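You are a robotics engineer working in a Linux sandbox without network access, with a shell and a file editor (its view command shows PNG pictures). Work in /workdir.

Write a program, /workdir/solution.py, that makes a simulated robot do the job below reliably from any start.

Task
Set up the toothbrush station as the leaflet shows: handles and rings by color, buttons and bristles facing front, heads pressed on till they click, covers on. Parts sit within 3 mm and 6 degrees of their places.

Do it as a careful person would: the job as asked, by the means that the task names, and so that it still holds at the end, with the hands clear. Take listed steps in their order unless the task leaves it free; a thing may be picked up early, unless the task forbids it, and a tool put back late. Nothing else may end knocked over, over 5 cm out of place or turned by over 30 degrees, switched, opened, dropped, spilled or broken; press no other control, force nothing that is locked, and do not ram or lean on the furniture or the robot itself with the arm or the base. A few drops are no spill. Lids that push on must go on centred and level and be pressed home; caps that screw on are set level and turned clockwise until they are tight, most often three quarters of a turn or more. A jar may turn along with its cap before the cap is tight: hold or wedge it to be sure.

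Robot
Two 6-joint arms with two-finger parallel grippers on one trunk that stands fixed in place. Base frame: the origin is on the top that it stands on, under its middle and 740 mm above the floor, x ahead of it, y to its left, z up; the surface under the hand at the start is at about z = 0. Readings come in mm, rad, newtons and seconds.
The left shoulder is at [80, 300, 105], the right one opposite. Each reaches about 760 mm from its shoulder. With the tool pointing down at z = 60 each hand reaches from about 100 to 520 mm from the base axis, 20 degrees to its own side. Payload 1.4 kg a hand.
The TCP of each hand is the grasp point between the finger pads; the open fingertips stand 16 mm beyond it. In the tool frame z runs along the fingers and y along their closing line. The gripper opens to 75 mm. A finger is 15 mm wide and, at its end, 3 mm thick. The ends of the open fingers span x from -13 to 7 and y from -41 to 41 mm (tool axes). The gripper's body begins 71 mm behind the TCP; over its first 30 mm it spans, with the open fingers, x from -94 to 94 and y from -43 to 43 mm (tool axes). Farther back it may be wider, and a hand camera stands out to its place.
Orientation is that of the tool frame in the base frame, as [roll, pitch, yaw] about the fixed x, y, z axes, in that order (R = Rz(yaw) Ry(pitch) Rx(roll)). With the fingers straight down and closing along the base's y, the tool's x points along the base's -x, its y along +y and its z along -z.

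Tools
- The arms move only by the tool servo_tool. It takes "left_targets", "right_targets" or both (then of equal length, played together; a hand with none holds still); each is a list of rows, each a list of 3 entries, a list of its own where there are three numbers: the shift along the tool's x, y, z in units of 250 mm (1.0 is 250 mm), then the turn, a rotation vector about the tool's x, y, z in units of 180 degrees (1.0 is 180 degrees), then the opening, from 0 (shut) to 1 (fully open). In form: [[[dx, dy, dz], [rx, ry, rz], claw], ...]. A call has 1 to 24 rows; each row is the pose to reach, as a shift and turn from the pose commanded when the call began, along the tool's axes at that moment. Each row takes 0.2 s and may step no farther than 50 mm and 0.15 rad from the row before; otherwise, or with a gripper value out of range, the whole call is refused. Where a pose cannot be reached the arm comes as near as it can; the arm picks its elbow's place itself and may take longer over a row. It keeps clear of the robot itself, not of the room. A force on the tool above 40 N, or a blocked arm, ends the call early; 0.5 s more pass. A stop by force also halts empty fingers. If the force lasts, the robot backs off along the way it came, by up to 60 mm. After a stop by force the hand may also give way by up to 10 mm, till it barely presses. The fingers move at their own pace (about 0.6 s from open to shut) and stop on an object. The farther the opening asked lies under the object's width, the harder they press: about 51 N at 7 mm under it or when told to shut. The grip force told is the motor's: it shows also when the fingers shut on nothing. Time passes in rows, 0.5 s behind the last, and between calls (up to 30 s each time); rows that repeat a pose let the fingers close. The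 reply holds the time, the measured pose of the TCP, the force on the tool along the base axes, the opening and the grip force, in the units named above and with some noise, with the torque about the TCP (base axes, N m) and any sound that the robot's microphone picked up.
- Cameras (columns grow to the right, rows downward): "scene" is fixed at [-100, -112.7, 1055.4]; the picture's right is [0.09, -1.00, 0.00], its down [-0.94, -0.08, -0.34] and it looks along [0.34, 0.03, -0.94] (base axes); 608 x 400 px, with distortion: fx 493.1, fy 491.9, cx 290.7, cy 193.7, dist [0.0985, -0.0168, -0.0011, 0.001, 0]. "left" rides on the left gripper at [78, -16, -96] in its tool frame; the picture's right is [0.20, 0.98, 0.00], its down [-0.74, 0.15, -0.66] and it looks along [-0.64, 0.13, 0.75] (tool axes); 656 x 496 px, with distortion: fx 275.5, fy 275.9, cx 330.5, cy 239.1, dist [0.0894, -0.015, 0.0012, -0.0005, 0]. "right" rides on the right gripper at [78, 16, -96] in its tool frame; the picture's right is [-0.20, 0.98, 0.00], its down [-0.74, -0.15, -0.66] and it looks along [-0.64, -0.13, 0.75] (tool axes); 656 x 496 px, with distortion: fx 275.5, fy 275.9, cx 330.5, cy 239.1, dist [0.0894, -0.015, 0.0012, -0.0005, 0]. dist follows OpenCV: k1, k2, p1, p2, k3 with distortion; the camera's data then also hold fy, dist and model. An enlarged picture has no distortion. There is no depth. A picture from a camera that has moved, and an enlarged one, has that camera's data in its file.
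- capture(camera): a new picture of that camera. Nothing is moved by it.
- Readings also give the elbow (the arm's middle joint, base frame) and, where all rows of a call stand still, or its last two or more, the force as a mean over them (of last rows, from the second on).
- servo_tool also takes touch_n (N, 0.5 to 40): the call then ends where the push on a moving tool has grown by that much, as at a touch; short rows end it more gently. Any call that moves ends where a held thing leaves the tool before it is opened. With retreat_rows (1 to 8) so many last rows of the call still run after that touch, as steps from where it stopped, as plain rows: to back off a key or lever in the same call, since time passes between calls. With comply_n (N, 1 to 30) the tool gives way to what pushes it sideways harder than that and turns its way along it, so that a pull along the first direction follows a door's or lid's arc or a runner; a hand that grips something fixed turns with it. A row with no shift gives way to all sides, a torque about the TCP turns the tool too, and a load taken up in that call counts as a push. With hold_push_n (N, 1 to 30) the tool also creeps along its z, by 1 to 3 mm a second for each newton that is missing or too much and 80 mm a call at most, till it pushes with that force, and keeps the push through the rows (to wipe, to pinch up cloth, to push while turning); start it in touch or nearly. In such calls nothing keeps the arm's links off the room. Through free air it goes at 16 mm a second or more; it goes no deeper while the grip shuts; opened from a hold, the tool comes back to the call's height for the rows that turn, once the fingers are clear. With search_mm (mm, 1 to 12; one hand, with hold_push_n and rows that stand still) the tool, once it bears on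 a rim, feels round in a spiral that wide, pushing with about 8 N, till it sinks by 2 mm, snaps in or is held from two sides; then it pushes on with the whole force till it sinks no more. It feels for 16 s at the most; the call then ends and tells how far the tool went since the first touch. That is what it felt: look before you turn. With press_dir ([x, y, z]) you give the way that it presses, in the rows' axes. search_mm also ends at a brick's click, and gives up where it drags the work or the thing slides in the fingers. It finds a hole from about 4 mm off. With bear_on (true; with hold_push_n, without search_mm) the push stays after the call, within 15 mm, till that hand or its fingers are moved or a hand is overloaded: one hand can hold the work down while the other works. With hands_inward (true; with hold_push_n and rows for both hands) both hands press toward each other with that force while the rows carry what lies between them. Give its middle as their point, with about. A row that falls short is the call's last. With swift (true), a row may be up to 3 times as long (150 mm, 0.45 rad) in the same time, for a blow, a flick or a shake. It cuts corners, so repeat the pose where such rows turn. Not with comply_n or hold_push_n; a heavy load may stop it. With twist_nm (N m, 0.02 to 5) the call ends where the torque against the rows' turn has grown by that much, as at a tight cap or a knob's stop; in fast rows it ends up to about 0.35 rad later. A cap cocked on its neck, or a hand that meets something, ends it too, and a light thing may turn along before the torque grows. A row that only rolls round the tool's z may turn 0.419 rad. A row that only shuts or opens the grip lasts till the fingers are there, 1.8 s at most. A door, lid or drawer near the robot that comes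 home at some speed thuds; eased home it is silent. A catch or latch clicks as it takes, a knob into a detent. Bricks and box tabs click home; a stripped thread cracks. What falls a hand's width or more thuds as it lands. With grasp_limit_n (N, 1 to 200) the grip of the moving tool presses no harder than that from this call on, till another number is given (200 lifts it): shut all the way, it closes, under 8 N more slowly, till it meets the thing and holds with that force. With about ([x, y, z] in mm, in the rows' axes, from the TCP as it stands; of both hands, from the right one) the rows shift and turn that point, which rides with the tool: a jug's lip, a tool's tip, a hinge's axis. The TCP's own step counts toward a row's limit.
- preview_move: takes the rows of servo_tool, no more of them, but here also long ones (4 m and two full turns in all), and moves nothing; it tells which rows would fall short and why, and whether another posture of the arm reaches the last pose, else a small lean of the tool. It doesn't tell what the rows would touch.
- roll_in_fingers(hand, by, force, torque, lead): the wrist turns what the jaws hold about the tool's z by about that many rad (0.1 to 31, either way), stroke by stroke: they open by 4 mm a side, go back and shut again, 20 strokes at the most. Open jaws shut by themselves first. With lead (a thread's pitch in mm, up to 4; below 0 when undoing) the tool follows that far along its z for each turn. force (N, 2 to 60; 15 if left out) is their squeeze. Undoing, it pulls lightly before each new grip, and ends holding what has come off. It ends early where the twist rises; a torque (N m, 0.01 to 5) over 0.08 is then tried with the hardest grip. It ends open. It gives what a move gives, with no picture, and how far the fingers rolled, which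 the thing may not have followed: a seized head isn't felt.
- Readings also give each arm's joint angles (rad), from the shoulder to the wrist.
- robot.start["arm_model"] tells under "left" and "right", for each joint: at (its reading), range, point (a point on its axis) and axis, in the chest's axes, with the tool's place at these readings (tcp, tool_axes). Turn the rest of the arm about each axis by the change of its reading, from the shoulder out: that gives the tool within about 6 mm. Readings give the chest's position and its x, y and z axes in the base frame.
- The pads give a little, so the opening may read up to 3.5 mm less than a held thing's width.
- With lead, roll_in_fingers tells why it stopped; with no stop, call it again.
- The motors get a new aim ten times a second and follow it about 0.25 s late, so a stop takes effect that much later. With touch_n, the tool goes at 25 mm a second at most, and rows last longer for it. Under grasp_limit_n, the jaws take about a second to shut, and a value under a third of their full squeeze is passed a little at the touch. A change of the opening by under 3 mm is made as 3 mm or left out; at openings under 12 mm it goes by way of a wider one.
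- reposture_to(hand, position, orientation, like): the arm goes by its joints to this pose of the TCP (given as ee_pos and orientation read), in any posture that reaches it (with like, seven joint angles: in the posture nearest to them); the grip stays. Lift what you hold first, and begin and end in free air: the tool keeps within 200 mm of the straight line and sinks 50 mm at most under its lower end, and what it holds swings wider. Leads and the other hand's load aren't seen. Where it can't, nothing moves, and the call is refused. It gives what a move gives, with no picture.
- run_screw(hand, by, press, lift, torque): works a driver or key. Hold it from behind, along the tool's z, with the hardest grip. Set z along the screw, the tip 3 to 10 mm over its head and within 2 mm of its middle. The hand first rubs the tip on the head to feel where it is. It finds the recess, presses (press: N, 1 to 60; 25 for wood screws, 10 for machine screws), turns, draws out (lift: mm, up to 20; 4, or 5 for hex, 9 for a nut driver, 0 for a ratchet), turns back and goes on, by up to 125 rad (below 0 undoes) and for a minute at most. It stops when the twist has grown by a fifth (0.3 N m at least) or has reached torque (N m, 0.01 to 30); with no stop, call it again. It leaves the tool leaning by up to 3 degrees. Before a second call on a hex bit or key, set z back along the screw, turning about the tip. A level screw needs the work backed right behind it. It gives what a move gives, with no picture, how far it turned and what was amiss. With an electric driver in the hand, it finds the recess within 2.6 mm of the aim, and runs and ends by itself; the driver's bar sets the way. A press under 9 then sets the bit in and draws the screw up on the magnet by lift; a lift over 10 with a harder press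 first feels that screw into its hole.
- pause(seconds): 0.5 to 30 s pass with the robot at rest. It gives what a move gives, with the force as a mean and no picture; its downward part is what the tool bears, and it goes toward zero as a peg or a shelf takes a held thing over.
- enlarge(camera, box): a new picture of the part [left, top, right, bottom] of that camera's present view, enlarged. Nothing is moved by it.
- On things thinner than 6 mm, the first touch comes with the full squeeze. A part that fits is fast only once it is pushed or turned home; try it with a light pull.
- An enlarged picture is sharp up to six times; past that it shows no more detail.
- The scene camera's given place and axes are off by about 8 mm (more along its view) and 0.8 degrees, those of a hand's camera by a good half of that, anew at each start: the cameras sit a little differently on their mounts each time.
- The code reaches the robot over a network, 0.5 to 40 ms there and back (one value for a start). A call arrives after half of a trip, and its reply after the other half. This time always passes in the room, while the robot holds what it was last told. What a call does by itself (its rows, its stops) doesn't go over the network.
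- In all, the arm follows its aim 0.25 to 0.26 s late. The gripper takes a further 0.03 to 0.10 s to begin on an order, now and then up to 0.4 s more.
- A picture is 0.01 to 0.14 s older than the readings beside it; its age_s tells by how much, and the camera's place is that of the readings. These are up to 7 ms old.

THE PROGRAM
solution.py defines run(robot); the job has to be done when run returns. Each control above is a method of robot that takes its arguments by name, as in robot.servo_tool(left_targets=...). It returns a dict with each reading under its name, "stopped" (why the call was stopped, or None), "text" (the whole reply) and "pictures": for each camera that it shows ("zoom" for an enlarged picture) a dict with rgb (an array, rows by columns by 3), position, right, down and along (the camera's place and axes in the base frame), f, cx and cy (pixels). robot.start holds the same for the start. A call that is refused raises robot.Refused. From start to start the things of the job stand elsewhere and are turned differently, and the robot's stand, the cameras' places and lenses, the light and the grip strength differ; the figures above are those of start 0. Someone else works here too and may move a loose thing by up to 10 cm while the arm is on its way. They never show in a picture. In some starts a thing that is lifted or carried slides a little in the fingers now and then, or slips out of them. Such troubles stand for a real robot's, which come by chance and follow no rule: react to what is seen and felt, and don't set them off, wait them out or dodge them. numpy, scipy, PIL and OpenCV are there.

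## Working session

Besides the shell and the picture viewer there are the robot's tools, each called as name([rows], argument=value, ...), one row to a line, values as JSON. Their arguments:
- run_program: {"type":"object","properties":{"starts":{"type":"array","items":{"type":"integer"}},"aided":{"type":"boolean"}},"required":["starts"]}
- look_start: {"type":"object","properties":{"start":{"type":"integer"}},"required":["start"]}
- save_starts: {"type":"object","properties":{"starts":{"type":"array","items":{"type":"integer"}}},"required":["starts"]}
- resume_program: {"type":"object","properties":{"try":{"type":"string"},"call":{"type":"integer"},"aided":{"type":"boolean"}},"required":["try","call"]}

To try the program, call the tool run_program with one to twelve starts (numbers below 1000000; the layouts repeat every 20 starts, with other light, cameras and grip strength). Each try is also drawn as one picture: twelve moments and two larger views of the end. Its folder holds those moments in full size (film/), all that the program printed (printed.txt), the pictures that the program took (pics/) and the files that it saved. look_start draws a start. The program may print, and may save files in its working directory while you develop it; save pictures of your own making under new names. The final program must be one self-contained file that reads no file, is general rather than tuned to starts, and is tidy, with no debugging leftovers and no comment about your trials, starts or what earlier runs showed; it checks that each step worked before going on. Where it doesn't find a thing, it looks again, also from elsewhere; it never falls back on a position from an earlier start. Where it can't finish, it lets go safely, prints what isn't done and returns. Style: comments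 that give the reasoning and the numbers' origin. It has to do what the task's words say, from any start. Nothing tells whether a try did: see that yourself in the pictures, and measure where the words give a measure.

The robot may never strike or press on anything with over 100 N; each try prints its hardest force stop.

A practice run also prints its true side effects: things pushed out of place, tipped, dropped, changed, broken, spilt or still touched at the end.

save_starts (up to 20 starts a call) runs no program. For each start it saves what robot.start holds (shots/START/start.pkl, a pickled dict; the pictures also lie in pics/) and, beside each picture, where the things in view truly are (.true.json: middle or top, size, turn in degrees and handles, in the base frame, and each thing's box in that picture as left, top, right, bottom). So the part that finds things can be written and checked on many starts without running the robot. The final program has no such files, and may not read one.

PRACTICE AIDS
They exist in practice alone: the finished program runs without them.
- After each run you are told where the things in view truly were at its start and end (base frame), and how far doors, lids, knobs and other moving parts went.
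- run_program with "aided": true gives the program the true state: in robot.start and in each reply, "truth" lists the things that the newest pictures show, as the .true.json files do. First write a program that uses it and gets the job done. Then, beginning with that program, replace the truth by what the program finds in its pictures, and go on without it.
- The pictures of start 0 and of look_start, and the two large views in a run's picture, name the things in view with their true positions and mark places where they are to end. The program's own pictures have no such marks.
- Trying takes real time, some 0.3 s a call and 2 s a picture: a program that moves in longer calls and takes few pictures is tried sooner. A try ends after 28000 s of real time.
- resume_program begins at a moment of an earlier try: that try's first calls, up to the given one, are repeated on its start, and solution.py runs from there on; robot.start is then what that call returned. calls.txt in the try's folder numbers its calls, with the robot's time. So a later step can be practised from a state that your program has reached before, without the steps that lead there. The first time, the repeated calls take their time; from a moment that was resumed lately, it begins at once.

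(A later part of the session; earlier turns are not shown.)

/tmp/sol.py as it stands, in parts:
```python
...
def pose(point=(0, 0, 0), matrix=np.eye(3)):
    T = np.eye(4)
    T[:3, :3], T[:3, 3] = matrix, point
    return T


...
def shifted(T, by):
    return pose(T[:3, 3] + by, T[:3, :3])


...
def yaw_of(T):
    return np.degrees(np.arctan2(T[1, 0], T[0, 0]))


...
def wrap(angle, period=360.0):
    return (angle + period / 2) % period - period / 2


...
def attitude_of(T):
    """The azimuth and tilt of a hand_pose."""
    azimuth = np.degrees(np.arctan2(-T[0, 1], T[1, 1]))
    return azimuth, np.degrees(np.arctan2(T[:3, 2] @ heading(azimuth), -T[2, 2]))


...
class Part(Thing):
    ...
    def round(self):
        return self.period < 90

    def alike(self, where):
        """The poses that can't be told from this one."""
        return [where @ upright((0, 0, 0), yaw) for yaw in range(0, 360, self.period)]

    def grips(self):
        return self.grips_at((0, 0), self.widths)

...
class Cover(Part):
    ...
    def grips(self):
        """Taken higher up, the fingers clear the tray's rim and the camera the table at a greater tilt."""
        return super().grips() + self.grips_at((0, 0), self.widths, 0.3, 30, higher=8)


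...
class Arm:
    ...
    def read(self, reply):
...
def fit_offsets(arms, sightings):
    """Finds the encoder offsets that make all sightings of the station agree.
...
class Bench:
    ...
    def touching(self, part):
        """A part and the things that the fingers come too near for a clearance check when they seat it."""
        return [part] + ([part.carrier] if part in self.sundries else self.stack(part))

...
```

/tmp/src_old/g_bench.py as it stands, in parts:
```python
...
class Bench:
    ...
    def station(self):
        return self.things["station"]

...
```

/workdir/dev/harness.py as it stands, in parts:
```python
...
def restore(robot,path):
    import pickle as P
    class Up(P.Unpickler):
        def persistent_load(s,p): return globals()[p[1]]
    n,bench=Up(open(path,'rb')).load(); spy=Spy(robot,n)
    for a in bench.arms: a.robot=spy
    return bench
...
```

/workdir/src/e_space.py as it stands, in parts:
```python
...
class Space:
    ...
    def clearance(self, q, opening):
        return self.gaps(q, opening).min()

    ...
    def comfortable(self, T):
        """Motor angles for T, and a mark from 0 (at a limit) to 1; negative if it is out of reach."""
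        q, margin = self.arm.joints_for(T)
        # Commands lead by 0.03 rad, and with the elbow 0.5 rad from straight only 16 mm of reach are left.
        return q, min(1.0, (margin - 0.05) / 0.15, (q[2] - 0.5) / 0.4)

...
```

View /workdir/v/a.png

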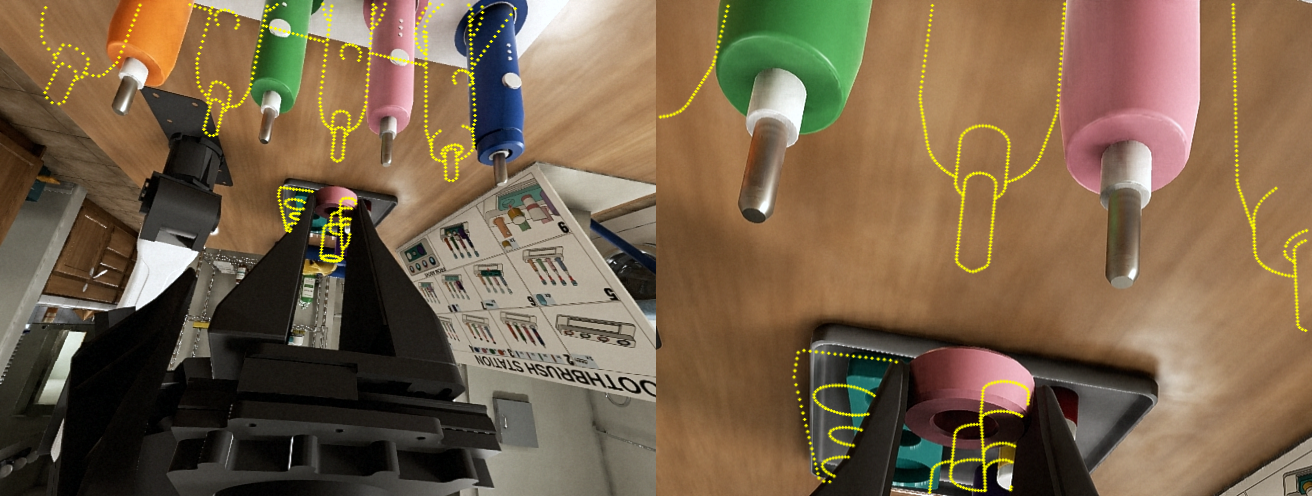

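```bash
cd /workdir; cat src/d_arm.py; grep -n "round [0-9]" runs/033_start30/log.txt | sed -n 6,24p | cut -c1-150
```

```text
# ----------------------------------------------------------------------------------------------
# Moving an arm and looking with its camera
# ----------------------------------------------------------------------------------------------
def camera_pose(shot):
    axes = np.array([shot["right"], shot["down"], shot["along"]]).T
    return pose(shot["position"], Rotation.from_matrix(axes).as_matrix())


class Arm:
    """One arm, driven by poses of where its tool truly is.

    Four things part a command from the true pose. Friction: a joint stops once its command leads
    it by less than a dead band, so each joint is commanded that much ahead. Play: a link that
    gravity doesn't load trails its motor. Encoder offsets: they are measured with the hand's
    camera and added to the readings. What is left, up to 12 mm, changes with the posture: a
    correction for it is found from the things in view, and holds till the arm travels on.
    """
    # Dead bands (rad) backward and forward: command minus reading at the end of slow ramps.
    DEAD_BAND = np.array([[-11, -27, -19, -24, -20, -17], [11, 20, 17, 19, 21, 15]]) / 1000
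    # A joint breaks loose in steps of 2 to 8 mrad, so it is left alone within half of one.
    LEAST_STEP = np.array([1.3, 1.8, 2.0, 3.0, 3.5, 5.0]) / 1000
    # The scatter (rad) of the places at which the joints stick again.
    SCATTER = np.array([2.5, 2, 2, 2.5, 2.5, 4]) / 1000
    # Half the play (rad), seen by the camera when a motor turns back.
    PLAY = np.array([3.3, 0, 0, 0, 1.5, 0]) / 1000
    # N m per rad: torque over lead, measured by pressing the fingers on the station.
    STIFFNESS = np.array([80.0, 80, 80, 10, 10, 10])
    correction = np.eye(4)
    posted = False  # whether its camera watches the other hand's work
    lead = np.zeros(6)  # the part of the joints' commands that exerts a force
    snapped = False  # whether a snap has been heard
    load = hold = None  # the part in the fingers, and its pose in the tool's frame

    def __init__(self, robot, side):
        self.robot, self.side = robot, side
        self.chain = Chain(robot.start["arm_model"][side], np.array(robot.start["chest position"]))
        self.band = self.DEAD_BAND.copy()
        self.offsets = np.zeros(6)
        self.shunned = []  # poses at which a grasp has failed
        self.claw = 1.0
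        self.white = np.ones(3)
        self.q = self.chain.home
        self.read(robot.start)
        self.command = self.reading
        self.lens = Picture(robot.start["pictures"][side], None)
        self.given_mount = inverse(self.chain.forward(self.motors)) @ camera_pose(robot.start["pictures"][side])
        self.mount = self.finger_mount = self.given_mount

    def read(self, reply):
        self.reply = reply
        self.reading = pose(reply[self.side + "_ee_pos"],
                            Rotation.from_euler("xyz", reply[self.side + "_orientation"]).as_matrix())
        # The joints read in steps of 1.5 mrad; the tool's position, good to 0.1 mm, refines them.
        q = np.array(reply[self.side + "_joint angles"])[Chain.MOVING]
        T, points, axes = self.chain.links(q)
        J = np.cross(axes, T[:3, 3] - points).T
        self.motors = q + J.T @ np.linalg.solve(J @ J.T + 200 ** 2 * np.eye(3), self.reading[:3, 3] - T[:3, 3])
        self.q = np.clip(self.q, self.motors - self.PLAY, self.motors + self.PLAY)
        self.opening = reply[self.side + "_opening"]
        self.force = np.array(reply[self.side + "_wrist_force"])

    def links(self, q):
        """The tool's true pose at these motor angles, and a point and the axis of each joint."""
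        tool, points, axes = self.chain.links(q + self.offsets)
        return self.correction @ tool, carry(self.correction, points), axes

    @property
    def tool(self):
        return self.links(self.q)[0]

    def joints_for(self, T, near=None):
        """The motor angles that truly put the tool at T, and their margin to the joints' ends."""
        q, margin = self.chain.solve(inverse(self.correction) @ T, None if near is None else near + self.offsets)
        q = q - self.offsets
        if margin > -1:
            margin = min((q - self.chain.limits[:, 0]).min(), (self.chain.limits[:, 1] - q).min())
        return q, margin

    def send(self, commands, **options):
        """Plays commanded poses as the rows of one call."""
        back = inverse(self.command)
        rows = [[list((back @ T)[:3, 3] / 250), list(rotvec((back @ T)[:3, :3]) / np.pi), self.claw]
                for T in commands]
        reply = self.robot.servo_tool(**{self.side + "_targets": rows}, **options)
        self.read(reply)
        self.posted = False
        self.snapped |= "heard: snap" in reply["text"]
        # After a stop the robot takes the measured pose as its command.
        self.command = self.reading if reply["stopped"] else commands[-1]
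        if "out of reach" in reply["text"]:
            # A row that falls short leaves the command at some pose on the way: set it anew.
            self.command = self.reading
            with contextlib.suppress(self.robot.Refused):
                self.read(self.robot.reposture_to(hand=self.side, position=reply[self.side + "_ee_pos"],
                                                  orientation=reply[self.side + "_orientation"],
                                                  like=reply[self.side + "_joint angles"]))
            return "out of reach"
        if self.load is not None:
            self.load.pose = self.tool @ self.hold
            if self.opening < self.load.least_width / 2:
                part, self.load = self.load, None
                raise Lost("the %s slipped out of the fingers" % part.name)
        return reply["stopped"]

    def drive(self, aims, hold=1, **options):
        """Commands a list of joint angles as they are. Returns why it stopped, or None."""
        commands, self.lead = [], np.zeros(6)
        for aim in aims:
            goal = self.chain.forward(np.clip(aim, self.chain.limits[:, 0] + 0.004, self.chain.limits[:, 1] - 0.004))
            before = commands[-1] if commands else self.command
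            distance, angle = gap(before, goal)
            parts = int(max(distance / 48, angle / 0.145)) + 1
            commands += [blend(before, goal, (i + 1) / parts) for i in range(parts)]
        commands += commands[-1:] * hold
        for i in range(0, len(commands), 24):
            stopped = self.send(commands[i:i + 24], **options)
            if stopped:
                return stopped
        return None

    @property
    def aim(self):
        return self.chain.solve(self.command, self.q)[0]

    def follow(self, path, force=None, point=FINGERTIP, **options):
        """Runs through a list of joint angles, each joint commanded ahead by its dead band.

        By the end, a point of the tool exerts the force (N, base axes). Without one the arm is in
        free air, and the dead bands, which change with posture and load, are learnt on the way."""
        aim, last, way, run, aims = self.aim - self.lead, self.q, np.zeros(6), np.zeros(6), []
        lead = np.zeros(6) if force is None else self.lead_for(path[-1], force, point)
        for q, pushing in zip(path, np.linspace(self.lead, lead, len(path) + 1)[1:]):
            moving = (np.abs(q - last) > self.LEAST_STEP) | ((q - last) * way > 0)
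            run = np.where(moving, np.where((q - last) * way > 0, run, 0) + q - last, run)
            way = np.sign(run)
            aim = np.where(moving, q + np.where(way > 0, self.band[1], self.band[0]), aim)
            last = np.where(moving, q, last)
            aims.append(aim + pushing)
        stopped = self.drive(aims, **options)
        if not stopped:
            self.lead = lead
            self.q = np.where(np.abs(run) > 0.015, self.motors - way * self.PLAY, self.q)
            if force is None:
                self.learn(way, last)
        return stopped

    def learn(self, way, wanted):
        """Corrects the dead bands of the joints that went one way (+1, -1) toward wanted angles."""
        for side, used in enumerate((way < 0, way > 0)):
            learnt = self.band[side] + 0.55 * np.clip(wanted - self.q, -0.012, 0.012)
            learnt = np.clip(learnt, self.DEAD_BAND[side] - 0.025, self.DEAD_BAND[side] + 0.025)
            self.band[side] = np.where(used, learnt, self.band[side])

    def lead_for(self, q, force, point):
        """How far the joints' commands have to lead for a point of the tool to exert a force."""
        tool, points, axes = self.links(q)
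        return np.cross(axes, carry(tool, point) - points) @ force / 1000 / self.STIFFNESS

    def move(self, *goals, step=35.0, opening=None, **options):
        """Straight lines through the goals, step mm a row. Returns why it stopped, or None."""
        if opening is not None:
            self.claw = float(np.clip(opening / 75, 0, 1))
        path, before, q = [], self.tool, self.q
        for goal in goals:
            distance, angle = gap(before, goal)
            rows = int(max(distance / step, angle / min(0.12, step / 150))) + 1
            for i in range(rows):
                q, margin = self.joints_for(blend(before, goal, (i + 1) / rows), q)
                if margin < -0.05:
                    raise Trouble("the %s arm can't reach %s" % (self.side, goal[:3, 3].round()))
                path.append(q)
            before = goal
        return self.follow(path, **options)

    def run_through(self, waypoints, pace=0.11):
        """Straight lines in joint space, pace rad a row and slower at the end."""
        path = []
        for a, b in zip(waypoints, waypoints[1:]):
            path += list(np.linspace(a, b, int(np.abs(b - a).max() / pace) + 2)[1:])
        before = path[-2] if len(path) > 1 else waypoints[0]
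        return self.follow(path[:-1] + [before + share * (path[-1] - before) for share in (0.6, 0.9, 1.0)])

    @property
    def weights(self):
        """In a fine move, 1 mm sideways counts as much as 2.5 mm of height or 2 degrees; a long load's turn, more."""
        return np.array([1, 1, 0.4, 29, 29, 29 if self.load is None else self.load.lever])

    def miss(self, goal, point):
        """The weighted shift of a point (tool frame) and turn that would take the tool to the goal."""
        tool = self.tool
        return np.r_[carry(goal, point) - carry(tool, point), rotvec(goal[:3, :3] @ tool[:3, :3].T)] * self.weights

    def nudge(self, goal, point=(0, 0, 0), learn=True):
        """A fine move of a few mm.

        Each joint that is stirred adds its scatter, so only the set of joints with the least expected
        error moves. The commands end in the middle of the dead bands, where nothing creeps."""
        tool, points, axes = self.links(self.q)
        J = (np.hstack([np.cross(axes, carry(tool, point) - points), axes]) * self.weights).T
        miss = self.miss(goal, point)
        steps = [np.linalg.lstsq(J * used, miss, rcond=1e-6)[0] * used
                 for used in map(np.array, itertools.product((0, 1), repeat=6))]
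        step = min(steps[1:], key=lambda x: ((miss - J @ x) ** 2).sum() + ((J * self.SCATTER * (x != 0)) ** 2).sum())
        start, rest = np.where(step == 0, self.motors, self.q), self.band.mean(0)
        lead = np.select([step < 0, step > 0], self.band, rest)
        shares = np.linspace(0, 1, int(np.linalg.norm(miss[:3] / self.weights[:3]) / 4) + 2)[1:]
        self.drive([start + share * step + lead for share in [*shares, 1, 1]] + [start + step + rest], hold=0)
        if learn:
            self.learn(np.sign(step), start + step)

    def settle(self, goal, point=(0, 0, 0), within=0.65, tries=3):
        """Moves till the readings put a point of the tool within so many mm of its goal."""
        if np.linalg.norm(carry(goal, point) - carry(self.tool, point)) > 8 or gap(goal, self.tool)[1] > 0.05:
            self.move(goal, step=8)
        for _ in range(tries):
            if np.linalg.norm(self.miss(goal, point)) > within:
                self.nudge(goal, point)

    def press(self, goal, force, point):
        """Pushes straight down with a point of the tool, as if that stood at the goal.

        A command that simply lay below the point would bend the soft wrist and make the hand skid."""
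        q = self.joints_for(goal, self.q)[0]
        lead = self.lead_for(q, -force * UP, point)
        rows = int(np.abs(lead - self.lead).max() / 0.04) + 2
        self.drive([q + self.band.mean(0) + pushing for pushing in np.linspace(self.lead, lead, rows + 1)[1:]])
        self.lead = lead

    def relax(self):
        """Stops pushing, without moving."""
        self.drive([self.motors + self.band.mean(0)])

    def grip(self, opening, **options):
        """Moves only the fingers."""
        self.claw = float(np.clip(opening / 75, 0, 1))
        if opening:
            self.load = None
        self.send([self.command], **options)

    def look(self, around=None):
        """A picture from the hand's camera, enlarged to just show the points if there are any."""
        tool = self.tool
        if around is None:
            shot = self.robot.capture(camera=self.side)["pictures"][self.side]
        else:
            size = self.lens.size
            pixels = np.clip(self.lens.pixels(carry(inverse(tool @ self.mount), around)), 0, size)
            low, high = pixels.min(0), pixels.max(0)
            half = size / 2 * np.clip(((high - low) / size).max(), 1 / 6, 1)
            middle = np.clip((low + high) / 2, half, size - half)
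            box = [int(v) for v in np.r_[middle - half, middle + half]]
            shot = self.robot.enlarge(camera=self.side, box=box)["pictures"]["zoom"]
        return Picture(shot, tool @ self.mount, fingers_at(tool, self.opening), self.white)

    def correct(self, picture):
        """Takes over where a fit has put the picture that it has just taken."""
        self.correction = picture.pose @ inverse(self.tool @ self.mount) @ self.correction
        if self.load is not None:
            self.load.pose = self.tool @ self.hold
30:  round 3 of 3 [-1.01  3.2   1.92] [-0.41 -0.07  0.11] [] 0.5 75
46:  round 8 of 8 [-1.5   4.44  0.44] [-0.34 -0.28 -0.06] [] 0.9 92
51:  round 4 of 4 [-2.94  2.06  0.45] [-0.56 -0.44 -0.18] [] 0.8 96
57:  round 0 of 6 [-7.41 -1.27  5.2 ] [ 0.29  0.64 -1.66] [] 0 107
58:  round 6 of 6 [24.17  5.16 -1.62] [0.31 0.28 2.27] [] 2.3 107
60:  round 1 of 1 [-0.52 -0.67 -0.65] [0.2  0.07 0.04] [array([0., 0., 0.])] 0 111
79:  round 2 of 2 [-1.56  1.96  0.99] [-0.45 -0.33  0.04] [] 0.6 150
85:  round 1 of 5 [-3.28  3.77  1.56] [ 0.07  0.67 -1.5 ] [] 4.3 163
86:  round 4 of 5 [20.77  0.09  0.69] [-0.36  0.3   1.94] [] 2.1 163
88:  round 2 of 2 [-0.7   0.14 -0.16] [0.13 0.04 0.18] [array([0., 0., 0.])] 0 166
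103:  round 2 of 2 [-1.15  0.61  1.11] [-0.38 -0.4   0.2 ] [] 1.1 194
109:  round 0 of 4 [ 1.1  -3.75  1.45] [-0.06  0.43  0.03] [] 0 205
110:  round 0 of 4 [10.07 10.55 -6.62] [ 0.4  -0.08 -0.47] [] 0 205
111:  round 0 of 4 [ 5.15 14.95 -4.57] [ 0.16 -2.06  1.  ] [] 0 205
112:  round 0 of 4 [-1.04  8.53  2.79] [ 0.07 -1.08 -0.08] [] 0 205
113:  round 0 of 4 [-1.69  7.44  3.11] [ 0.27 -1.31 -0.24] [] 0 205
114:  round 0 of 4 [ -0.41 -13.83   1.24] [ 0.19 -0.37 -0.49] [] 0 205
115:  round 0 of 4 [ -1.59 -11.24  -1.01] [-0.08  0.48  0.13] [] 0 205
118:  round 3 of 4 [ 0.74 -0.33 -3.42] [-0.38 -0.26  0.24] [] 0 210
```

```bash
cd /workdir; cat > /tmp/t2.py <<'E'
exec(open('/workdir/dev/env.py').read())
def ckpt(path): return restore(type("R",(),dict(start={},Refused=None))(),"/workdir/runs/"+path+".ckpt")
np.set_printoptions(precision=2,suppress=True,linewidth=200)
for c in ('setup','p4'):
    b=ckpt('033_start30/'+c)
    st,res=fit_offsets(b.arms,b.sightings)
    print([np.degrees(a.offsets) for a in b.arms])
    for (arm,q,seen,place),r in zip(b.sightings,res): print(arm.side,place,q,r*[1.5,1.5,1.5,.5,.5,.5])
E
python3 /tmp/t2.py
```

```text
[array([ 0.02,  0.14, -0.76, -3.15,  1.56, -3.41]), array([-0.  ,  0.35,  0.14,  1.42, -0.44, -1.2 ])]
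right 0 [ 0.76 -0.45  1.92  1.27  1.57  0.  ] [ 0.47  0.59  0.26 -0.13  0.11  0.07]
right 0 [ 0.92 -0.28  1.94  1.29  1.86  0.99] [-0.17 -0.09 -0.28 -0.17 -0.02 -0.01]
right 0 [ 0.45 -0.3   1.93  1.28  1.28 -0.98] [ 0.33 -0.37 -0.43 -0.02  0.12  0.15]
right 0 [ 1.29 -0.92  2.35  1.14  2.11  0.73] [ 0.64  0.02  0.25  0.12  0.08 -0.43]
right 0 [ 0.69 -0.13  1.93  1.17  1.58  0.02] [-1.37 -0.14 -0.54  0.05  0.09  0.19]
left 1 [ 1.16  0.35  1.16  1.22  1.56 -0.01] [ 0.46 -0.17 -1.3  -0.83 -0.37  0.13]
left 1 [ 0.96  0.05  1.69  0.88  1.31 -0.3 ] [-0.71 -0.5  -0.11 -0.09 -0.14 -0.06]
left 1 [1.25 0.27 1.42 1.06 1.82 0.56] [ 0.24  0.68  0.73  0.09  0.3  -0.06]
right 2 [ 0.64 -0.35  1.9   1.2   1.57  0.02] [ 0.   -0.   -0.11  0.1   0.01  0.  ]
right 3 [ 1.03 -0.26  1.85  1.17  1.58  0.02] [ 0.   -0.    1.18  0.19  0.07  0.  ]
left 4 [ 1.06  0.05  1.67  1.18  1.39 -0.36] [-0.33  0.83  0.29  0.41  0.03 -0.1 ]
left 4 [ 0.67 -0.    1.82  1.1   0.93 -1.05] [-0.24  0.1  -0.51 -0.01 -0.07 -0.16]
left 4 [1.21 0.01 1.77 1.04 1.77 0.58] [0.21 0.1  0.22 0.01 0.35 0.29]
left 4 [ 1.02 -0.04  2.05  0.68  1.43 -0.14] [ 0.36 -1.07  0.46 -0.01  0.1  -0.03]
[array([ 0.02,  0.14, -0.76, -3.15,  1.56, -3.41]), array([ 0.  ,  0.41,  0.11,  1.44, -0.42, -1.18])]
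right 0 [ 0.76 -0.45  1.92  1.27  1.57  0.  ] [ 0.47  0.56  0.21 -0.18  0.13  0.07]
right 0 [ 0.92 -0.28  1.94  1.29  1.86  0.99] [-0.18 -0.06 -0.32 -0.21  0.   -0.01]
right 0 [ 0.45 -0.3   1.93  1.28  1.28 -0.98] [ 0.34 -0.39 -0.51 -0.06  0.14  0.15]
right 0 [ 1.29 -0.92  2.35  1.14  2.11  0.73] [ 0.64  0.    0.28  0.08  0.09 -0.43]
right 0 [ 0.69 -0.13  1.93  1.17  1.58  0.02] [-1.37 -0.11 -0.61 -0.    0.11  0.19]
left 1 [ 1.16  0.35  1.16  1.22  1.56 -0.01] [ 0.46 -0.17 -1.3  -0.83 -0.37  0.13]
left 1 [ 0.96  0.05  1.69  0.88  1.31 -0.3 ] [-0.71 -0.5  -0.11 -0.09 -0.14 -0.06]
left 1 [1.25 0.27 1.42 1.06 1.82 0.56] [ 0.24  0.68  0.73  0.09  0.3  -0.06]
right 2 [ 0.64 -0.35  1.9   1.2   1.57  0.02] [-0.   -0.   -0.17  0.05  0.04 -0.  ]
right 3 [ 1.03 -0.26  1.85  1.17  1.58  0.02] [-0.   -0.    1.08  0.14  0.08 -0.  ]
left 4 [ 1.06  0.05  1.67  1.18  1.39 -0.36] [-0.33  0.83  0.29  0.41  0.03 -0.1 ]
left 4 [ 0.67 -0.    1.82  1.1   0.93 -1.05] [-0.24  0.1  -0.51 -0.01 -0.07 -0.16]
left 4 [1.21 0.01 1.77 1.04 1.77 0.58] [0.21 0.1  0.22 0.01 0.35 0.29]
left 4 [ 1.02 -0.04  2.05  0.68  1.43 -0.14] [ 0.36 -1.07  0.46 -0.01  0.1  -0.03]
right 5 [ 0.97 -0.19  1.8   1.16  1.58  0.02] [-0.   -0.    0.34  0.34 -0.05  0.  ]
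```

```bash
cd /workdir; cat src/e_space.py; ls runs/033_start11/*.ckpt | tr '\n' ' '; grep -n "TROUBLE\|PART" runs/033_start11/log.txt | cut -c1-120 | uniq -c -f1 | head -50
```

```text
# ----------------------------------------------------------------------------------------------
# Keeping clear
# ----------------------------------------------------------------------------------------------
def skin(pieces, spacing=13.0):
    """Points spread over the surfaces of convex pieces."""
    points = []
    for piece in pieces:
        if piece.planes is not None:
            for a, b, c in piece.corners[ConvexHull(piece.corners).simplices]:
                n = int(max(np.linalg.norm(edge) for edge in (b - a, c - a, c - b)) / spacing) + 1
                points += [a + (i * (b - a) + j * (c - a)) / n for i in range(n + 1) for j in range(n + 1 - i)]
    # One point to a cell, the outermost.
    points = np.array(points)
    points = points[np.argsort(-np.linalg.norm(points - points.mean(0), axis=1))]
    return points[np.unique(np.floor(points / spacing), axis=0, return_index=True)[1]]


FINGER_SKIN = {side: np.vstack([skin(FINGERS[side][:1], 6), skin(FINGERS[side][1:])]) for side in (-1, 1)}
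PALM_SKIN = {side: np.vstack([skin(PALM, 18), skin([CAMERAS[side]])]) for side in CAMERAS}


def off_axis(points, height):
    """How far points are from the z axis between 0 and a height."""
    return np.linalg.norm(points - np.clip(points, 0, [0, 0, height]), axis=-1)


def beam(a, b, radius):
    """A piece that wraps a link from a to b."""
    ball = radius * np.vstack([np.eye(3), -np.eye(3), 0.58 * (2 * slab((1, 1), (-0.5, 0.5))[::4])]) * 1.1
    return Piece(np.vstack([a + ball, b + ball]))


Choice = collections.namedtuple("Choice", "mark poses note")


class Space:
    """Measures how far an arm, with what it holds, stays from a set of things."""
    ENOUGH = 25.0  # mm: more than this isn't told apart

    def __init__(self, arm, things, held=None):
        """held is a thing whose pose is given in the tool's frame."""
        self.arm = arm
        self.solids = [(inverse(thing.pose), piece) for thing in things for piece in thing.pieces
                       if piece.planes is not None]
        self.middles = np.array([carry(inverse(back), piece.middle) for back, piece in self.solids])
        self.radii = np.array([piece.radius for _, piece in self.solids])
        self.load = np.zeros((0, 3)) if held is None else carry(held.pose, skin(held.pieces, 9))

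    def gaps_to(self, points, radius=0.0):
        """The least gap between balls round the points and each of the solids."""
        gaps = np.full(len(self.solids), self.ENOUGH)
        near = np.linalg.norm(points[:, None] - self.middles, axis=2) < self.radii + self.ENOUGH + radius
        for i in np.flatnonzero(near.any(0)):
            back, piece = self.solids[i]
            depth = carry(back, points[near[:, i]]) @ piece.planes[:, :3].T + piece.planes[:, 3]
            gaps[i] = min(self.ENOUGH, depth.max(1).min() - radius)
        return gaps

    def gap_to(self, points):
        return self.gaps_to(points).min()

    def gaps(self, q, opening):
        """The gaps (mm) at these motor angles: to each solid, to the robot itself and to the table."""
        tool, joints, _ = self.arm.links(q)
        # A hand that is wide open to look mustn't straddle a brush: a third finger fills the gap.
        local = np.vstack([FINGER_SKIN[side] + [0, side * opening / 2, 0] for side in (-1, 1)]
                          + [FINGER_SKIN[1]] * int(opening > 72) + [PALM_SKIN[self.arm.side]])
        points = carry(tool, np.vstack([local, self.load]))
        links = np.vstack([np.linspace(joints[2], joints[3], 6), joints[4:]])
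        camera = carry(tool, CAMERAS[self.arm.side].middle)
        return np.r_[np.minimum(self.gaps_to(points), self.gaps_to(links, 42)), self.own_gap(q) + 4, camera[2] - 36,
                     points[:, 2].min() + 12]

    def clearance(self, q, opening):
        return self.gaps(q, opening).min()

    def own_gap(self, q):
        """How far the hand stays from where the robot stops it to spare its own shoulder, upper arm and foot plate.

        The limits are fitted to what preview_move tells, and widened by up to the 8 mm that commands lead."""
        chain = self.arm.chain
        tool, joints, axes = chain.links(q)
        camera, palm = carry(tool, [CAMERAS[self.arm.side].middle, [-36, 0, -39]]) - chain.base
        upper = unit(joints[2] - joints[1])
        by_upper = np.array([upper, axes[1], np.cross(axes[1], upper)]) @ (camera + chain.base - joints[1])
        return min(off_axis(camera, 95) - 83, off_axis(palm, 110) - 140,
                   np.linalg.norm(by_upper - np.clip(by_upper, [0, -40, 0], [264, 40, 0])) - 48,
                   np.linalg.norm(camera - np.clip(camera, [-25, -100, 0], [45, 100, 35])) - 41)

    def sight_line(self, T, point):
        return np.linspace(point, carry(T, self.arm.mount[:3, 3]), 14)[1:]

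    def shouldered(self, T, point):
        """From 0 to 1: how nearly the arm's shoulder, 56 mm in radius, hides a point from the camera at a pose."""
        return np.clip((80 - off_axis(self.sight_line(T, point) - self.arm.chain.base, 120).min()) / 24, 0, 1)

    def blindness(self, T, point):
        """From 0 to 1.5: how much the things or the shoulder hide a point from the camera at a pose."""
        return np.clip(1 - self.gap_to(self.sight_line(T, point)) / 10, 1.5 * self.shouldered(T, point) ** 2, 1.5)

    def comfortable(self, T):
        """Motor angles for T, and a mark from 0 (at a limit) to 1; negative if it is out of reach."""
        q, margin = self.arm.joints_for(T)
        # Commands lead by 0.03 rad, and with the elbow 0.5 rad from straight only 16 mm of reach are left.
        return q, min(1.0, (margin - 0.05) / 0.15, (q[2] - 0.5) / 0.4)

    def best(self, options, opening, least=4.0):
        """Of (cost, poses) or (cost, poses, note) options, the one whose poses are the easiest to reach
        and the clearest, or None if none keeps least mm clear."""
        winner, top = None, -np.inf
        for cost, poses, *note in sorted(options, key=lambda option: option[0]):
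            if 2 - cost <= top:
                break
            comfort, clear = 1.0, 18.0
            for T in poses:
                q, mark = self.comfortable(T)
                comfort = min(comfort, mark)
                clear = min(clear, self.clearance(q, opening)) if mark > 0 else 0
                if clear < least or comfort + clear / 18 - cost <= top:
                    break
            else:
                top = comfort + clear / 18 - cost
                winner = Choice(top, poses, note[0] if note else None)
        return winner

    def ways_out(self, q):
        """Motor angles with the hand higher than at q, leaning or drawn in where it has to be."""
        T = self.arm.links(q)[0]
        azimuth, tilt = attitude_of(T)
        inward = unit((self.arm.chain.base - T[:3, 3]) * [1, 1, 0])
        ways = []
        for lift in (45, 100, 160, 220):
            for pull, lean in ((0, 0), (0, 12), (40, 0), (40, 12), (80, 12), (80, 25), (130, 25), (-40, 25), (-60, 40)):
                point = T[:3, 3] + lift * UP + pull * inward
                q, mark = self.comfortable(hand_pose(point, azimuth, min(tilt + lean, 50)))
                if mark > 0 and point[2] < 340 and self.own_gap(q) > 0:
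                    ways.append(q)
                    break
        return ways

    def hubs(self):
        """Motor angles with the hand high over the table, all round the arm's front."""
        poses = [hand_pose(self.arm.chain.base + reach * heading(azimuth) + height * UP, azimuth, tilt)
                 for azimuth in range(-60, 91, 25)
                 for reach, height, tilt in ((240, 210, 12), (300, 300, 45), (420, 260, 36))]
        return [q for q, mark in map(self.comfortable, poses) if mark > 0]

    def scattered(self, q, count):
        """Motor angles at random round q, to get out of a corner that no simple lift leaves."""
        trials = q + np.random.default_rng(0).normal(size=(8 * count, 6)) * [0.3, 0.2, 0.25, 0.25, 0.3, 0.3]
        low, high = self.arm.chain.limits.T
        return trials[((trials > low + 0.05) & (trials < high - 0.05)).all(1) & (trials[:, 2] > 0.5)]

    def route(self, goal, opening):
        """Waypoints from where the arm stands to the motor angles goal, on straight lines in joint space, or None.

        It is the shortest way that keeps 15 mm clear, or else 9 or 4. From a thing that is nearer than
        that at one of its ends, it draws away by 25 mm for each rad."""
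        ends, known = [self.arm.q, goal], {}

        def clear(q, wanted):
            for each in ends + [q]:
                if each.tobytes() not in known:
                    known[each.tobytes()] = self.gaps(each, opening)
            least = np.minimum(*(known[end.tobytes()] - 2 + 25 * np.abs(q - end).max() for end in ends))
            return (known[q.tobytes()] >= np.minimum(wanted, least)).all()

        def open_way(a, b, wanted):
            line = np.linspace(a, b, int(np.abs(b - a).max() / 0.035) + 2)
            return all(clear(q, wanted) for q in [*line[4::8], *line[2::4], *line])

        stops = self.ways_out(self.arm.q) + self.ways_out(goal) + self.hubs()
        for wanted, extra in ((15, 0), (9, 0), (9, 20), (4, 30)):
            nodes = ends + [q for q in stops if clear(q, wanted)]
            for end in ends:
                nodes += itertools.islice((q for q in self.scattered(end, extra) if clear(q, wanted)), extra)
            nodes = np.array(nodes)
            lengths = np.abs(nodes[:, None] - nodes) @ [1, 1, 1, 1, 0.3, 0.3] + 0.05
            for _ in range(600):
                before, way = dijkstra(lengths, indices=1, return_predecessors=True)[1], [0]
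                if before[0] < 0:
                    break
                while way[-1] != 1:
                    way.append(before[way[-1]])
                legs = [sorted(leg) for leg in zip(way, way[1:])]
                # The legs at the ends are the likeliest to be blocked.
                blocked = next((leg for leg in sorted(legs) if not open_way(*nodes[leg], wanted)), None)
                if blocked is None:
                    return list(nodes[way])
                lengths[blocked, blocked[::-1]] = np.inf
        return None
runs/033_start11/p0.ckpt runs/033_start11/p1.ckpt runs/033_start11/p10.ckpt runs/033_start11/p11.ckpt runs/033_start11/p12f.ckpt runs/033_start11/p13.ckpt runs/033_start11/p14.ckpt runs/033_start11/p15.ckpt runs/033_start11/p2.ckpt runs/033_start11/p3.ckpt runs/033_start11/p4.ckpt runs/033_start11/p5.ckpt runs/033_start11/p6.ckpt runs/033_start11/p7.ckpt runs/033_start11/p8.ckpt runs/033_start11/p9.ckpt runs/033_start11/setup.ckpt       1 49:PART blue handle
      1 103:PART pink handle
      1 132:PART green handle
      1 157:PART orange handle
      1 178:PART blue ring
      1 216:PART pink ring
      1 243:PART green ring
      1 271:PART orange ring
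      1 297:PART head of the blue brush
      1 333:PART head of the pink brush
      1 368:PART head of the green brush
      1 393:PART head of the orange brush
      1 421:PART cover of the blue brush
      1 422:  TROUBLE the place of the cover of the blue brush is out of reach 822
      3 423:  TROUBLE the place of the cover of the blue brush is out of reach 823
      1 429:PART cover of the pink brush
      1 470:PART cover of the green brush
      1 509:PART cover of the orange brush
      1 513:  TROUBLE the cover of the orange brush can't be reached from this side 1002
      1 547:PART cover of the blue brush
      1 548:  TROUBLE the place of the cover of the blue brush is out of reach 1080
      3 549:  TROUBLE the place of the cover of the blue brush is out of reach 1081
      1 555:PART cover of the blue brush
      4 556:  TROUBLE the place of the cover of the blue brush is out of reach 1081
```

```bash
cd /workdir; cat > /tmp/t3.py <<'E'
exec(open('/workdir/dev/env.py').read())
def ckpt(path): return restore(type("R",(),dict(start={},Refused=None))(),"/workdir/runs/"+path+".ckpt")
np.set_printoptions(precision=2,suppress=True,linewidth=200)
b=ckpt('033_start11/p11'); part=b.covers[0]
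print(b.station.pose[:3,3],yaw_of(b.station.pose),part.place[:3,3])
space=b.space(b.left,b.touching(part),alone=True)
for g in part.grips():
    for al in part.alike(part.place):
        T=al@g.pose; az,tilt=attitude_of(T)
        if abs(wrap(az+90))<100 and tilt>20:
            r=[space.comfortable(x) for x in (T,shifted(T,46*UP))]
            print(round(az),round(tilt),round(g.cost,2),[round(m,2) for q,m in r],r[1][0],round(space.clearance(r[0][0],30)))
E
python3 /tmp/t3.py; python3 dev/moved.py 33 2>/dev/null | head -30; cat dev/moved.py | head -30
```

```text
[ 227.77 -122.44    0.  ] 175.14997844284198 [ 320.72 -162.69  172.52]
-93 23 0.4 [-7.0, -7.0] [ 1.04  0.92  0.15  1.73  1.41 -0.57] 11
-93 27 0.27 [-7.0, -7.0] [ 1.02  0.91  0.15  1.68  1.37 -0.57] 12
-93 31 0.13 [-7.0, -7.0] [ 1.01  0.9   0.15  1.63  1.33 -0.57] 19
-93 35 0.0 [-7.0, -7.0] [ 0.99  0.9   0.15  1.58  1.29 -0.56] 25
-93 39 0.13 [-7.0, -7.0] [ 0.98  0.89  0.15  1.53  1.24 -0.55] 25
-93 43 0.27 [np.float64(0.38), -7.0] [ 0.96  0.89  0.15  1.48  1.2  -0.54] 25
-93 47 0.4 [np.float64(0.97), -7.0] [ 0.95  0.81  0.31  1.34  1.15 -0.53] 25
-3 22 1.4 [-7.0, -7.0] [1.1  0.94 0.15 1.84 1.95 0.99] 11
177 22 1.4 [-7.0, -7.0] [ 1.02  0.99  0.15  2.2   1.32 -2.22] 25
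-3 26 1.27 [-7.0, -7.0] [1.12 0.93 0.15 1.81 2.02 1.  ] 6
177 26 1.27 [-7.0, -7.0] [ 1.01  1.    0.15  2.23  1.27 -2.25] 25
-3 30 1.13 [-7.0, -7.0] [1.14 0.93 0.15 1.78 2.08 1.01] 3
177 30 1.13 [-7.0, -7.0] [ 0.99  1.01  0.15  2.27  1.22 -2.28] 25
-3 34 1.0 [-7.0, -7.0] [1.16 0.92 0.15 1.76 2.15 1.01] 3
177 34 1.0 [-7.0, -7.0] [ 0.97  1.03  0.15  2.3   1.18 -2.32] 25
-3 38 1.13 [-7.0, -7.0] [1.18 0.92 0.15 1.73 2.22 1.01] 5
177 38 1.13 [-7.0, -7.0] [ 0.95  1.04  0.15  2.34  1.14 -2.36] 25
-3 42 1.27 [-7.0, -7.0] [1.21 0.93 0.15 1.7  2.29 1.01] 7
177 42 1.27 [-7.0, -7.0] [ 0.94  1.06  0.15  2.38  1.11 -2.4 ] 25
-3 46 1.4 [-7.0, -7.0] [1.23 0.93 0.15 1.67 2.35 1.01] 6
177 46 1.4 [-7.0, -7.0] [ 0.92  1.08  0.15  2.42  1.07 -2.44] 25
-93 31 0.43 [-7.0, -7.0] [ 1.01  0.89  0.15  1.64  1.33 -0.57] 19
-93 35 0.3 [-7.0, -7.0] [ 0.99  0.88  0.15  1.59  1.29 -0.56] 25
-93 39 0.43 [-7.0, -7.0] [ 0.98  0.88  0.15  1.54  1.24 -0.55] 25
-93 43 0.57 [np.float64(0.1), -7.0] [ 0.96  0.87  0.15  1.49  1.2  -0.54] 25
-93 47 0.7 [np.float64(0.82), -7.0] [ 0.95  0.85  0.19  1.41  1.15 -0.53] 25
-3 30 1.43 [-7.0, -7.0] [1.14 0.92 0.15 1.79 2.08 1.01] 6
177 30 1.43 [-7.0, -7.0] [ 0.99  1.    0.15  2.28  1.23 -2.28] 25
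-3 34 1.3 [-7.0, -7.0] [1.16 0.91 0.15 1.77 2.15 1.01] 1
177 34 1.3 [-7.0, -7.0] [ 0.97  1.02  0.15  2.31  1.18 -2.32] 25
-3 38 1.43 [-7.0, -7.0] [1.18 0.91 0.15 1.74 2.22 1.01] 4
177 38 1.43 [-7.0, -7.0] [ 0.95  1.03  0.15  2.35  1.14 -2.36] 25
-3 42 1.57 [-7.0, -7.0] [1.21 0.91 0.15 1.71 2.28 1.01] 5
177 42 1.57 [-7.0, -7.0] [ 0.94  1.05  0.15  2.39  1.11 -2.39] 25
-3 46 1.7 [-7.0, -7.0] [1.23 0.92 0.15 1.68 2.35 1.01] 8
177 46 1.7 [-7.0, -7.0] [ 0.92  1.07  0.15  2.43  1.07 -2.43] 25
== 2
37-57 toothbrush station [ 303 -217  18]->[ 214 -112  18] y-91->179 t0
887 cover new [308 134 19] t0
936-939 drip insert [ 235 -551  48]->[289 113 51] y-82->-90 t1
1024-1027 rinsing tumbler [ 342 -611  40]->[ 250 -573  40] y-77->-72 t0
1184-1187 floss pot [ 331 -538  61]->[265 88 57] y-83->19 t1
1215-1217 floss pot [271 94 67]->[156 -79 67] y19->-23 t1
== 11
32-52 toothbrush station [ 213 -154  18]->[232 -25 18] y-90->178 t0
68-70 toothbrush station [232 -25 18]->[ 226 -113  18] y178->178 t0
113-117 blue brush handle TILT 21 [ 327 -130  85]
1026 cover new [272 133 19] t0
== 21
25-29 toothbrush station [275 -80 18]->[201 -38 18] y-16->-16 t0
33-57 toothbrush station [201 -38 18]->[216 -19 18] y-16->179 t0
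61-74 toothbrush station [216 -19 18]->[210 -19 18] y179->179 t0
== 23
30-49 toothbrush station [292 -64 18]->[204 -20 18] y164->-179 t0
910-913 drip insert [ 231 -450  50]->[490 11 52] y-95->-90 t1
1114-1117 floss pot [ 329 -457  63]->[285 166 65] y-95->-15 t1
1142-1144 floss pot [296 165 65]->[143 12 61] y-16->-76 t1
== 24
28-46 toothbrush station [ 282 -116  18]->[222 -18 18] y-120->-179 t0
752 cover new [316 229 19] t0
803-807 drip insert [ 230 -456  50]->[472 14 52] y-86->-118 t1
828-830 drip insert [474 16 35]->[471 17 40] y-118->-118 t3
1009-1012 floss pot [ 326 -448  60]->[298 162 64] y-86->-4 t1
1036-1038 floss pot [299 163 64]->[160 12 60] y-5->-36 t1
== 27
32-46 toothbrush station [267 -64 18]->[222 -21 18] y-175->178 t0
#!/usr/bin/env python3
# moved.py RUN [START..] : things that changed place while not in the fingers; slides in the fingers
exec(open('/workdir/dev/env.py').read())
run=sys.argv[1]
ds=sorted(glob.glob(f'/workdir/runs/{int(run):03d}_*'),key=lambda d:int(d.split('start')[1]))
for d in ds:
    start=d.split('start')[1]
    if len(sys.argv)>2 and start not in sys.argv[2:]: continue
    state={}; tools={}; out=[]; heldsince={}
    for n in looks(run,start):
        dd,T,tool,op,w,side,tr=pickle.load(open(f'{d}/looks/{n:04d}.pkl','rb')); tools[side]=(tool,op,n)
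        for t in tr or []:
            name=t['name']; c=np.array(t['centre'])
            if 'cover' in name or 'head' in name:
                keys=[k for k in state if k.startswith(name)]
                k=min(keys,key=lambda k:np.linalg.norm(state[k][0]-c),default=None)
                if k is None or (np.linalg.norm(state[k][0]-c)>12): 
                    state[f'{name}{len(keys)}']=(c,t['yaw'],t['tilt'],n)
                    if len(keys)>=4 and c[2]<(24 if 'cover' in name else 42) and np.linalg.norm(tool[:3,3]-c)>45: out.append(f'{n} {name.split()[-1]} new {c.round()} t{t["tilt"]}')
                    continue
                name=k
            near=any(np.linalg.norm(tl[:2,3]-c[:2])<45 and abs(tl[2,3]-c[2])<70 for tl,o,_ in tools.values())
            if name in state:
                c0,y0,t0,n0=state[name]
                if (np.linalg.norm(c-c0)>5 or abs(t['tilt']-t0)>15) and not (near and op<60 and c[2]>c0[2]+5) and abs(c[2]-c0[2])<6 and c[2]<75 and c0[2]<75:
                    out.append(f'{n0}-{n} {name} {c0.round()}->{c.round()} y{y0:.0f}->{t["yaw"]:.0f} t{t["tilt"]}')
                elif t['tilt']>20 and t0<=20: out.append(f'{n0}-{n} {name} TILT {t["tilt"]} {c.round()}')
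            state[name]=(c,t['yaw'],t['tilt'],n)
    print('==',start); print('\n'.join(o.replace('. ',' ').replace('.]',']').replace('  ',' ') for o in out[:14]))
```

```bash
cd /workdir; for r in 28 29 30 31 32; do echo RUN $r; timeout 200 python3 dev/moved.py $r 2>/dev/null | grep "==\|station" | tr '\n' ' ' | sed 's/toothbrush station//g; s/==/\n==/g' | cut -c1-330; echo; done; python3 dev/moved.py 33 28 29 30 32 37
```

```text
RUN 28

== 1 38-60  [275 -80 18]->[214 -20 18] y-16->179 t0 
== 2 36-55  [ 303 -217  18]->[ 226 -110  18] y-91->179 t0 
== 3 28-44  [292 -64 18]->[209 -20 18] y164->-179 t0 
== 4 28-45  [ 282 -116  18]->[214 -19 18] y-120->-179 t0 
== 5 33-49  [306 -85 18]->[232 -46 18] y103->171 t0 53-66  [232 -46 18]->[213 30 18] y171->178 t0 
== 6 35-37  [277 -86 18]->[191 -57 18] y-78->-78 t0 41-60  [191 -57 18]->[222 31 18] y-78->177 t0 
== 7 39-52  [267 -64 18]->[220 -16 18] y-175->177 t0 
== 8 
== 9 28-47  [ 246 -135  18]->[212 -20 18] y-83->179 t0 
== 10 45-52  [ 275 -108  18]->[225 -94 18] y153->149 t0 54-69  [225 -94 18]->[210 -17 18] y149->-177 t0 
== 11 41-61  [ 213 -154  18]->[229 -20 18] y-90->180 t0 
== 13 29-48  [198 -27 18]->[222 78 18] y-76->179 t0 50-62  [222 78 18]->[217 74 18] y179->180 t0 

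RUN 29

== 1 29-51  [275 -80 18]->[213 -20 18] y-16->178 t0 
== 2 36-55  [ 303 -217  18]->[ 227 -111  18] y-91->179 t0 
== 3 28-43  [292 -64 18]->[209 -22 18] y164->-179 t0 
== 4 28-45  [ 282 -116  18]->[216 -17 18] y-120->180 t0 
== 5 33-50  [306 -85 18]->[234 -46 18] y103->176 t0 54-67  [234 -46 18]->[218 32 18] y176->179 t0 
== 6 28-47  [277 -86 18]->[220 30 18] y-78->177 t0 
== 7 40-53  [267 -64 18]->[219 -15 18] y-175->177 t0 
== 8 34-55  [ 293 -147  18]->[209 -17 18] y-76->177 t0 
== 10 38-54  [ 275 -107  18]->[206 -16 18] y153->-176 t0 
== 11 25-28  [ 213 -154  18]->[ 290 -159  18] y-90->-93 t0 72-91  [ 291 -159  18]->[229 -22 18] y-93->180 t0 
== 12 28-37  [ 274 -131  18]->[ 219 -114  18] y-101->-102 t0 60-78  [ 220 -114  18]->[215 -17 18] y-102->180 t0 
== 13 33-41  [198 -27 18]->[264 -77 18] y-76->-76 t0 53-73  [265 -77 18]->[211 77 18] y-76->-179 t0 

RUN 30

== 3 38-53  [292 -65 18]->[210 -20 18] y164->-180 t0 
== 13 33-52  [198 -27 18]->[209 79 18] y-76->-179 t0 76-78  [209 79 18]->[253  3 18] y-179->-178 t0 

RUN 31

== 3 

RUN 32

== 0 30-50  [306 -97 18]->[204 -15 18] y-84->-179 t0 
== 2 68-87  [ 304 -217  18]->[ 217 -114  18] y-91->178 t0 
== 5 33-50  [306 -85 18]->[233 -45 18] y103->175 t0 52-65  [233 -45 18]->[215 29 18] y175->178 t0 
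== 6 28-47  [277 -86 18]->[221 30 18] y-78->177 t0 
== 9 28-47  [ 246 -135  18]->[213 -19 18] y-83->-178 t0 63-65  [213 -19 18]->[255 -45 18] y-178->-178 t0 65-67  [255 -45 18]->[263 -51 18] y-178->-178 t0 
== 11 42-61  [ 213 -154  18]->[226 -21 18] y-90->-180 t0 
== 14 28-49  [312 -68 18]->[246 -98 18] y9->167 t0 51-66  [246 -98 18]->[226 -24 18] y167->-178 t0 
== 15 28-47  [ 259 -123  18]->[211 -18 18] y-71->-180 t0 59-61  [211 -18 18]->[293 -25 18] y-180->-177 t0 
== 16 48-66  [ 285 -131  18]->[224 -16 18] y-104->178 t0 68-80  [224 -16 18]->[217 -18 18] y178->180 t0 
== 17 38-56  [ 247 -115  18]->[222 -17 18] y-83->-180 t0 
== 18 38-57  [ 308 -129  18]->[220 -8 18] y-107->178 t0 
== 19 28-47  [ 276 -127  18]->[223 -25 18] y-69->-179 t0 

== 28
29-50 toothbrush station [ 293 -147  18]->[205 -13 18] y-76->179 t0
== 29
28-48 toothbrush station [ 246 -135  18]->[208 -19 18] y-83->-180 t0
818 cover new [314 230 19] t0
883-886 drip insert [ 231 -425  50]->[469 17 46] y-89->-118 t1
1084-1087 floss pot [ 232 -566  63]->[290 163 68] y-31->79 t1
1111-1113 floss pot [291 165 64]->[147 16 60] y79->46 t1
== 30
32-49 toothbrush station [ 275 -107  18]->[220 -4 18] y153->-179 t0
682-690 bristle cover0 [225 291 19]->[226 296 19] y-90->-90 t0
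682-690 bristle cover1 [225 231 19]->[226 236 19] y-90->-90 t0
682-690 bristle cover2 [225 171 19]->[226 176 19] y-90->-90 t0
682-690 orange name ring [282 171  9]->[283 176  9] y-90->-90 t0
682-690 bristle cover3 [225 111 19]->[226 116 19] y-90->-90 t0
1249-1259 pink name ring [320 203  9]->[321 208  9] y-48->-48 t0
1249-1259 bristle cover2 [230 182 19]->[232 187 19] y-94->-95 t0
1249-1259 bristle cover3 [229 123 19]->[231 128 19] y-90->-91 t0
1249-1259 sonic brush head0 [346 303 37]->[348 308 37] y-90->-90 t0
1273-1275 bristle cover2 [232 187 19]->[230 179 19] y-95->-112 t0
== 32
28-47 toothbrush station [ 274 -131  18]->[217 -16 18] y-101->-180 t0
794 cover new [314 230 19] t0
967-969 rinsing tumbler [270 13 68]->[271 12 63] y-46->-47 t0
980-982 rinsing tumbler [269 14 67]->[271 12 62] y-47->-47 t0
1103-1105 floss pot [295 167 61]->[157 18 62] y44->13 t1
== 37
28-47 toothbrush station [ 247 -115  18]->[225 -17 18] y-83->-179 t0
903 cover new [309 251 19] t0
997-999 drip insert [443 16 44]->[225 14 40] y-89->-179 t1
1188-1191 floss pot [ 285 -427  62]->[223 140 65] y-90->-3 t1
1215-1217 floss pot [223 143 64]->[167 14 60] y-4->9 t1
```

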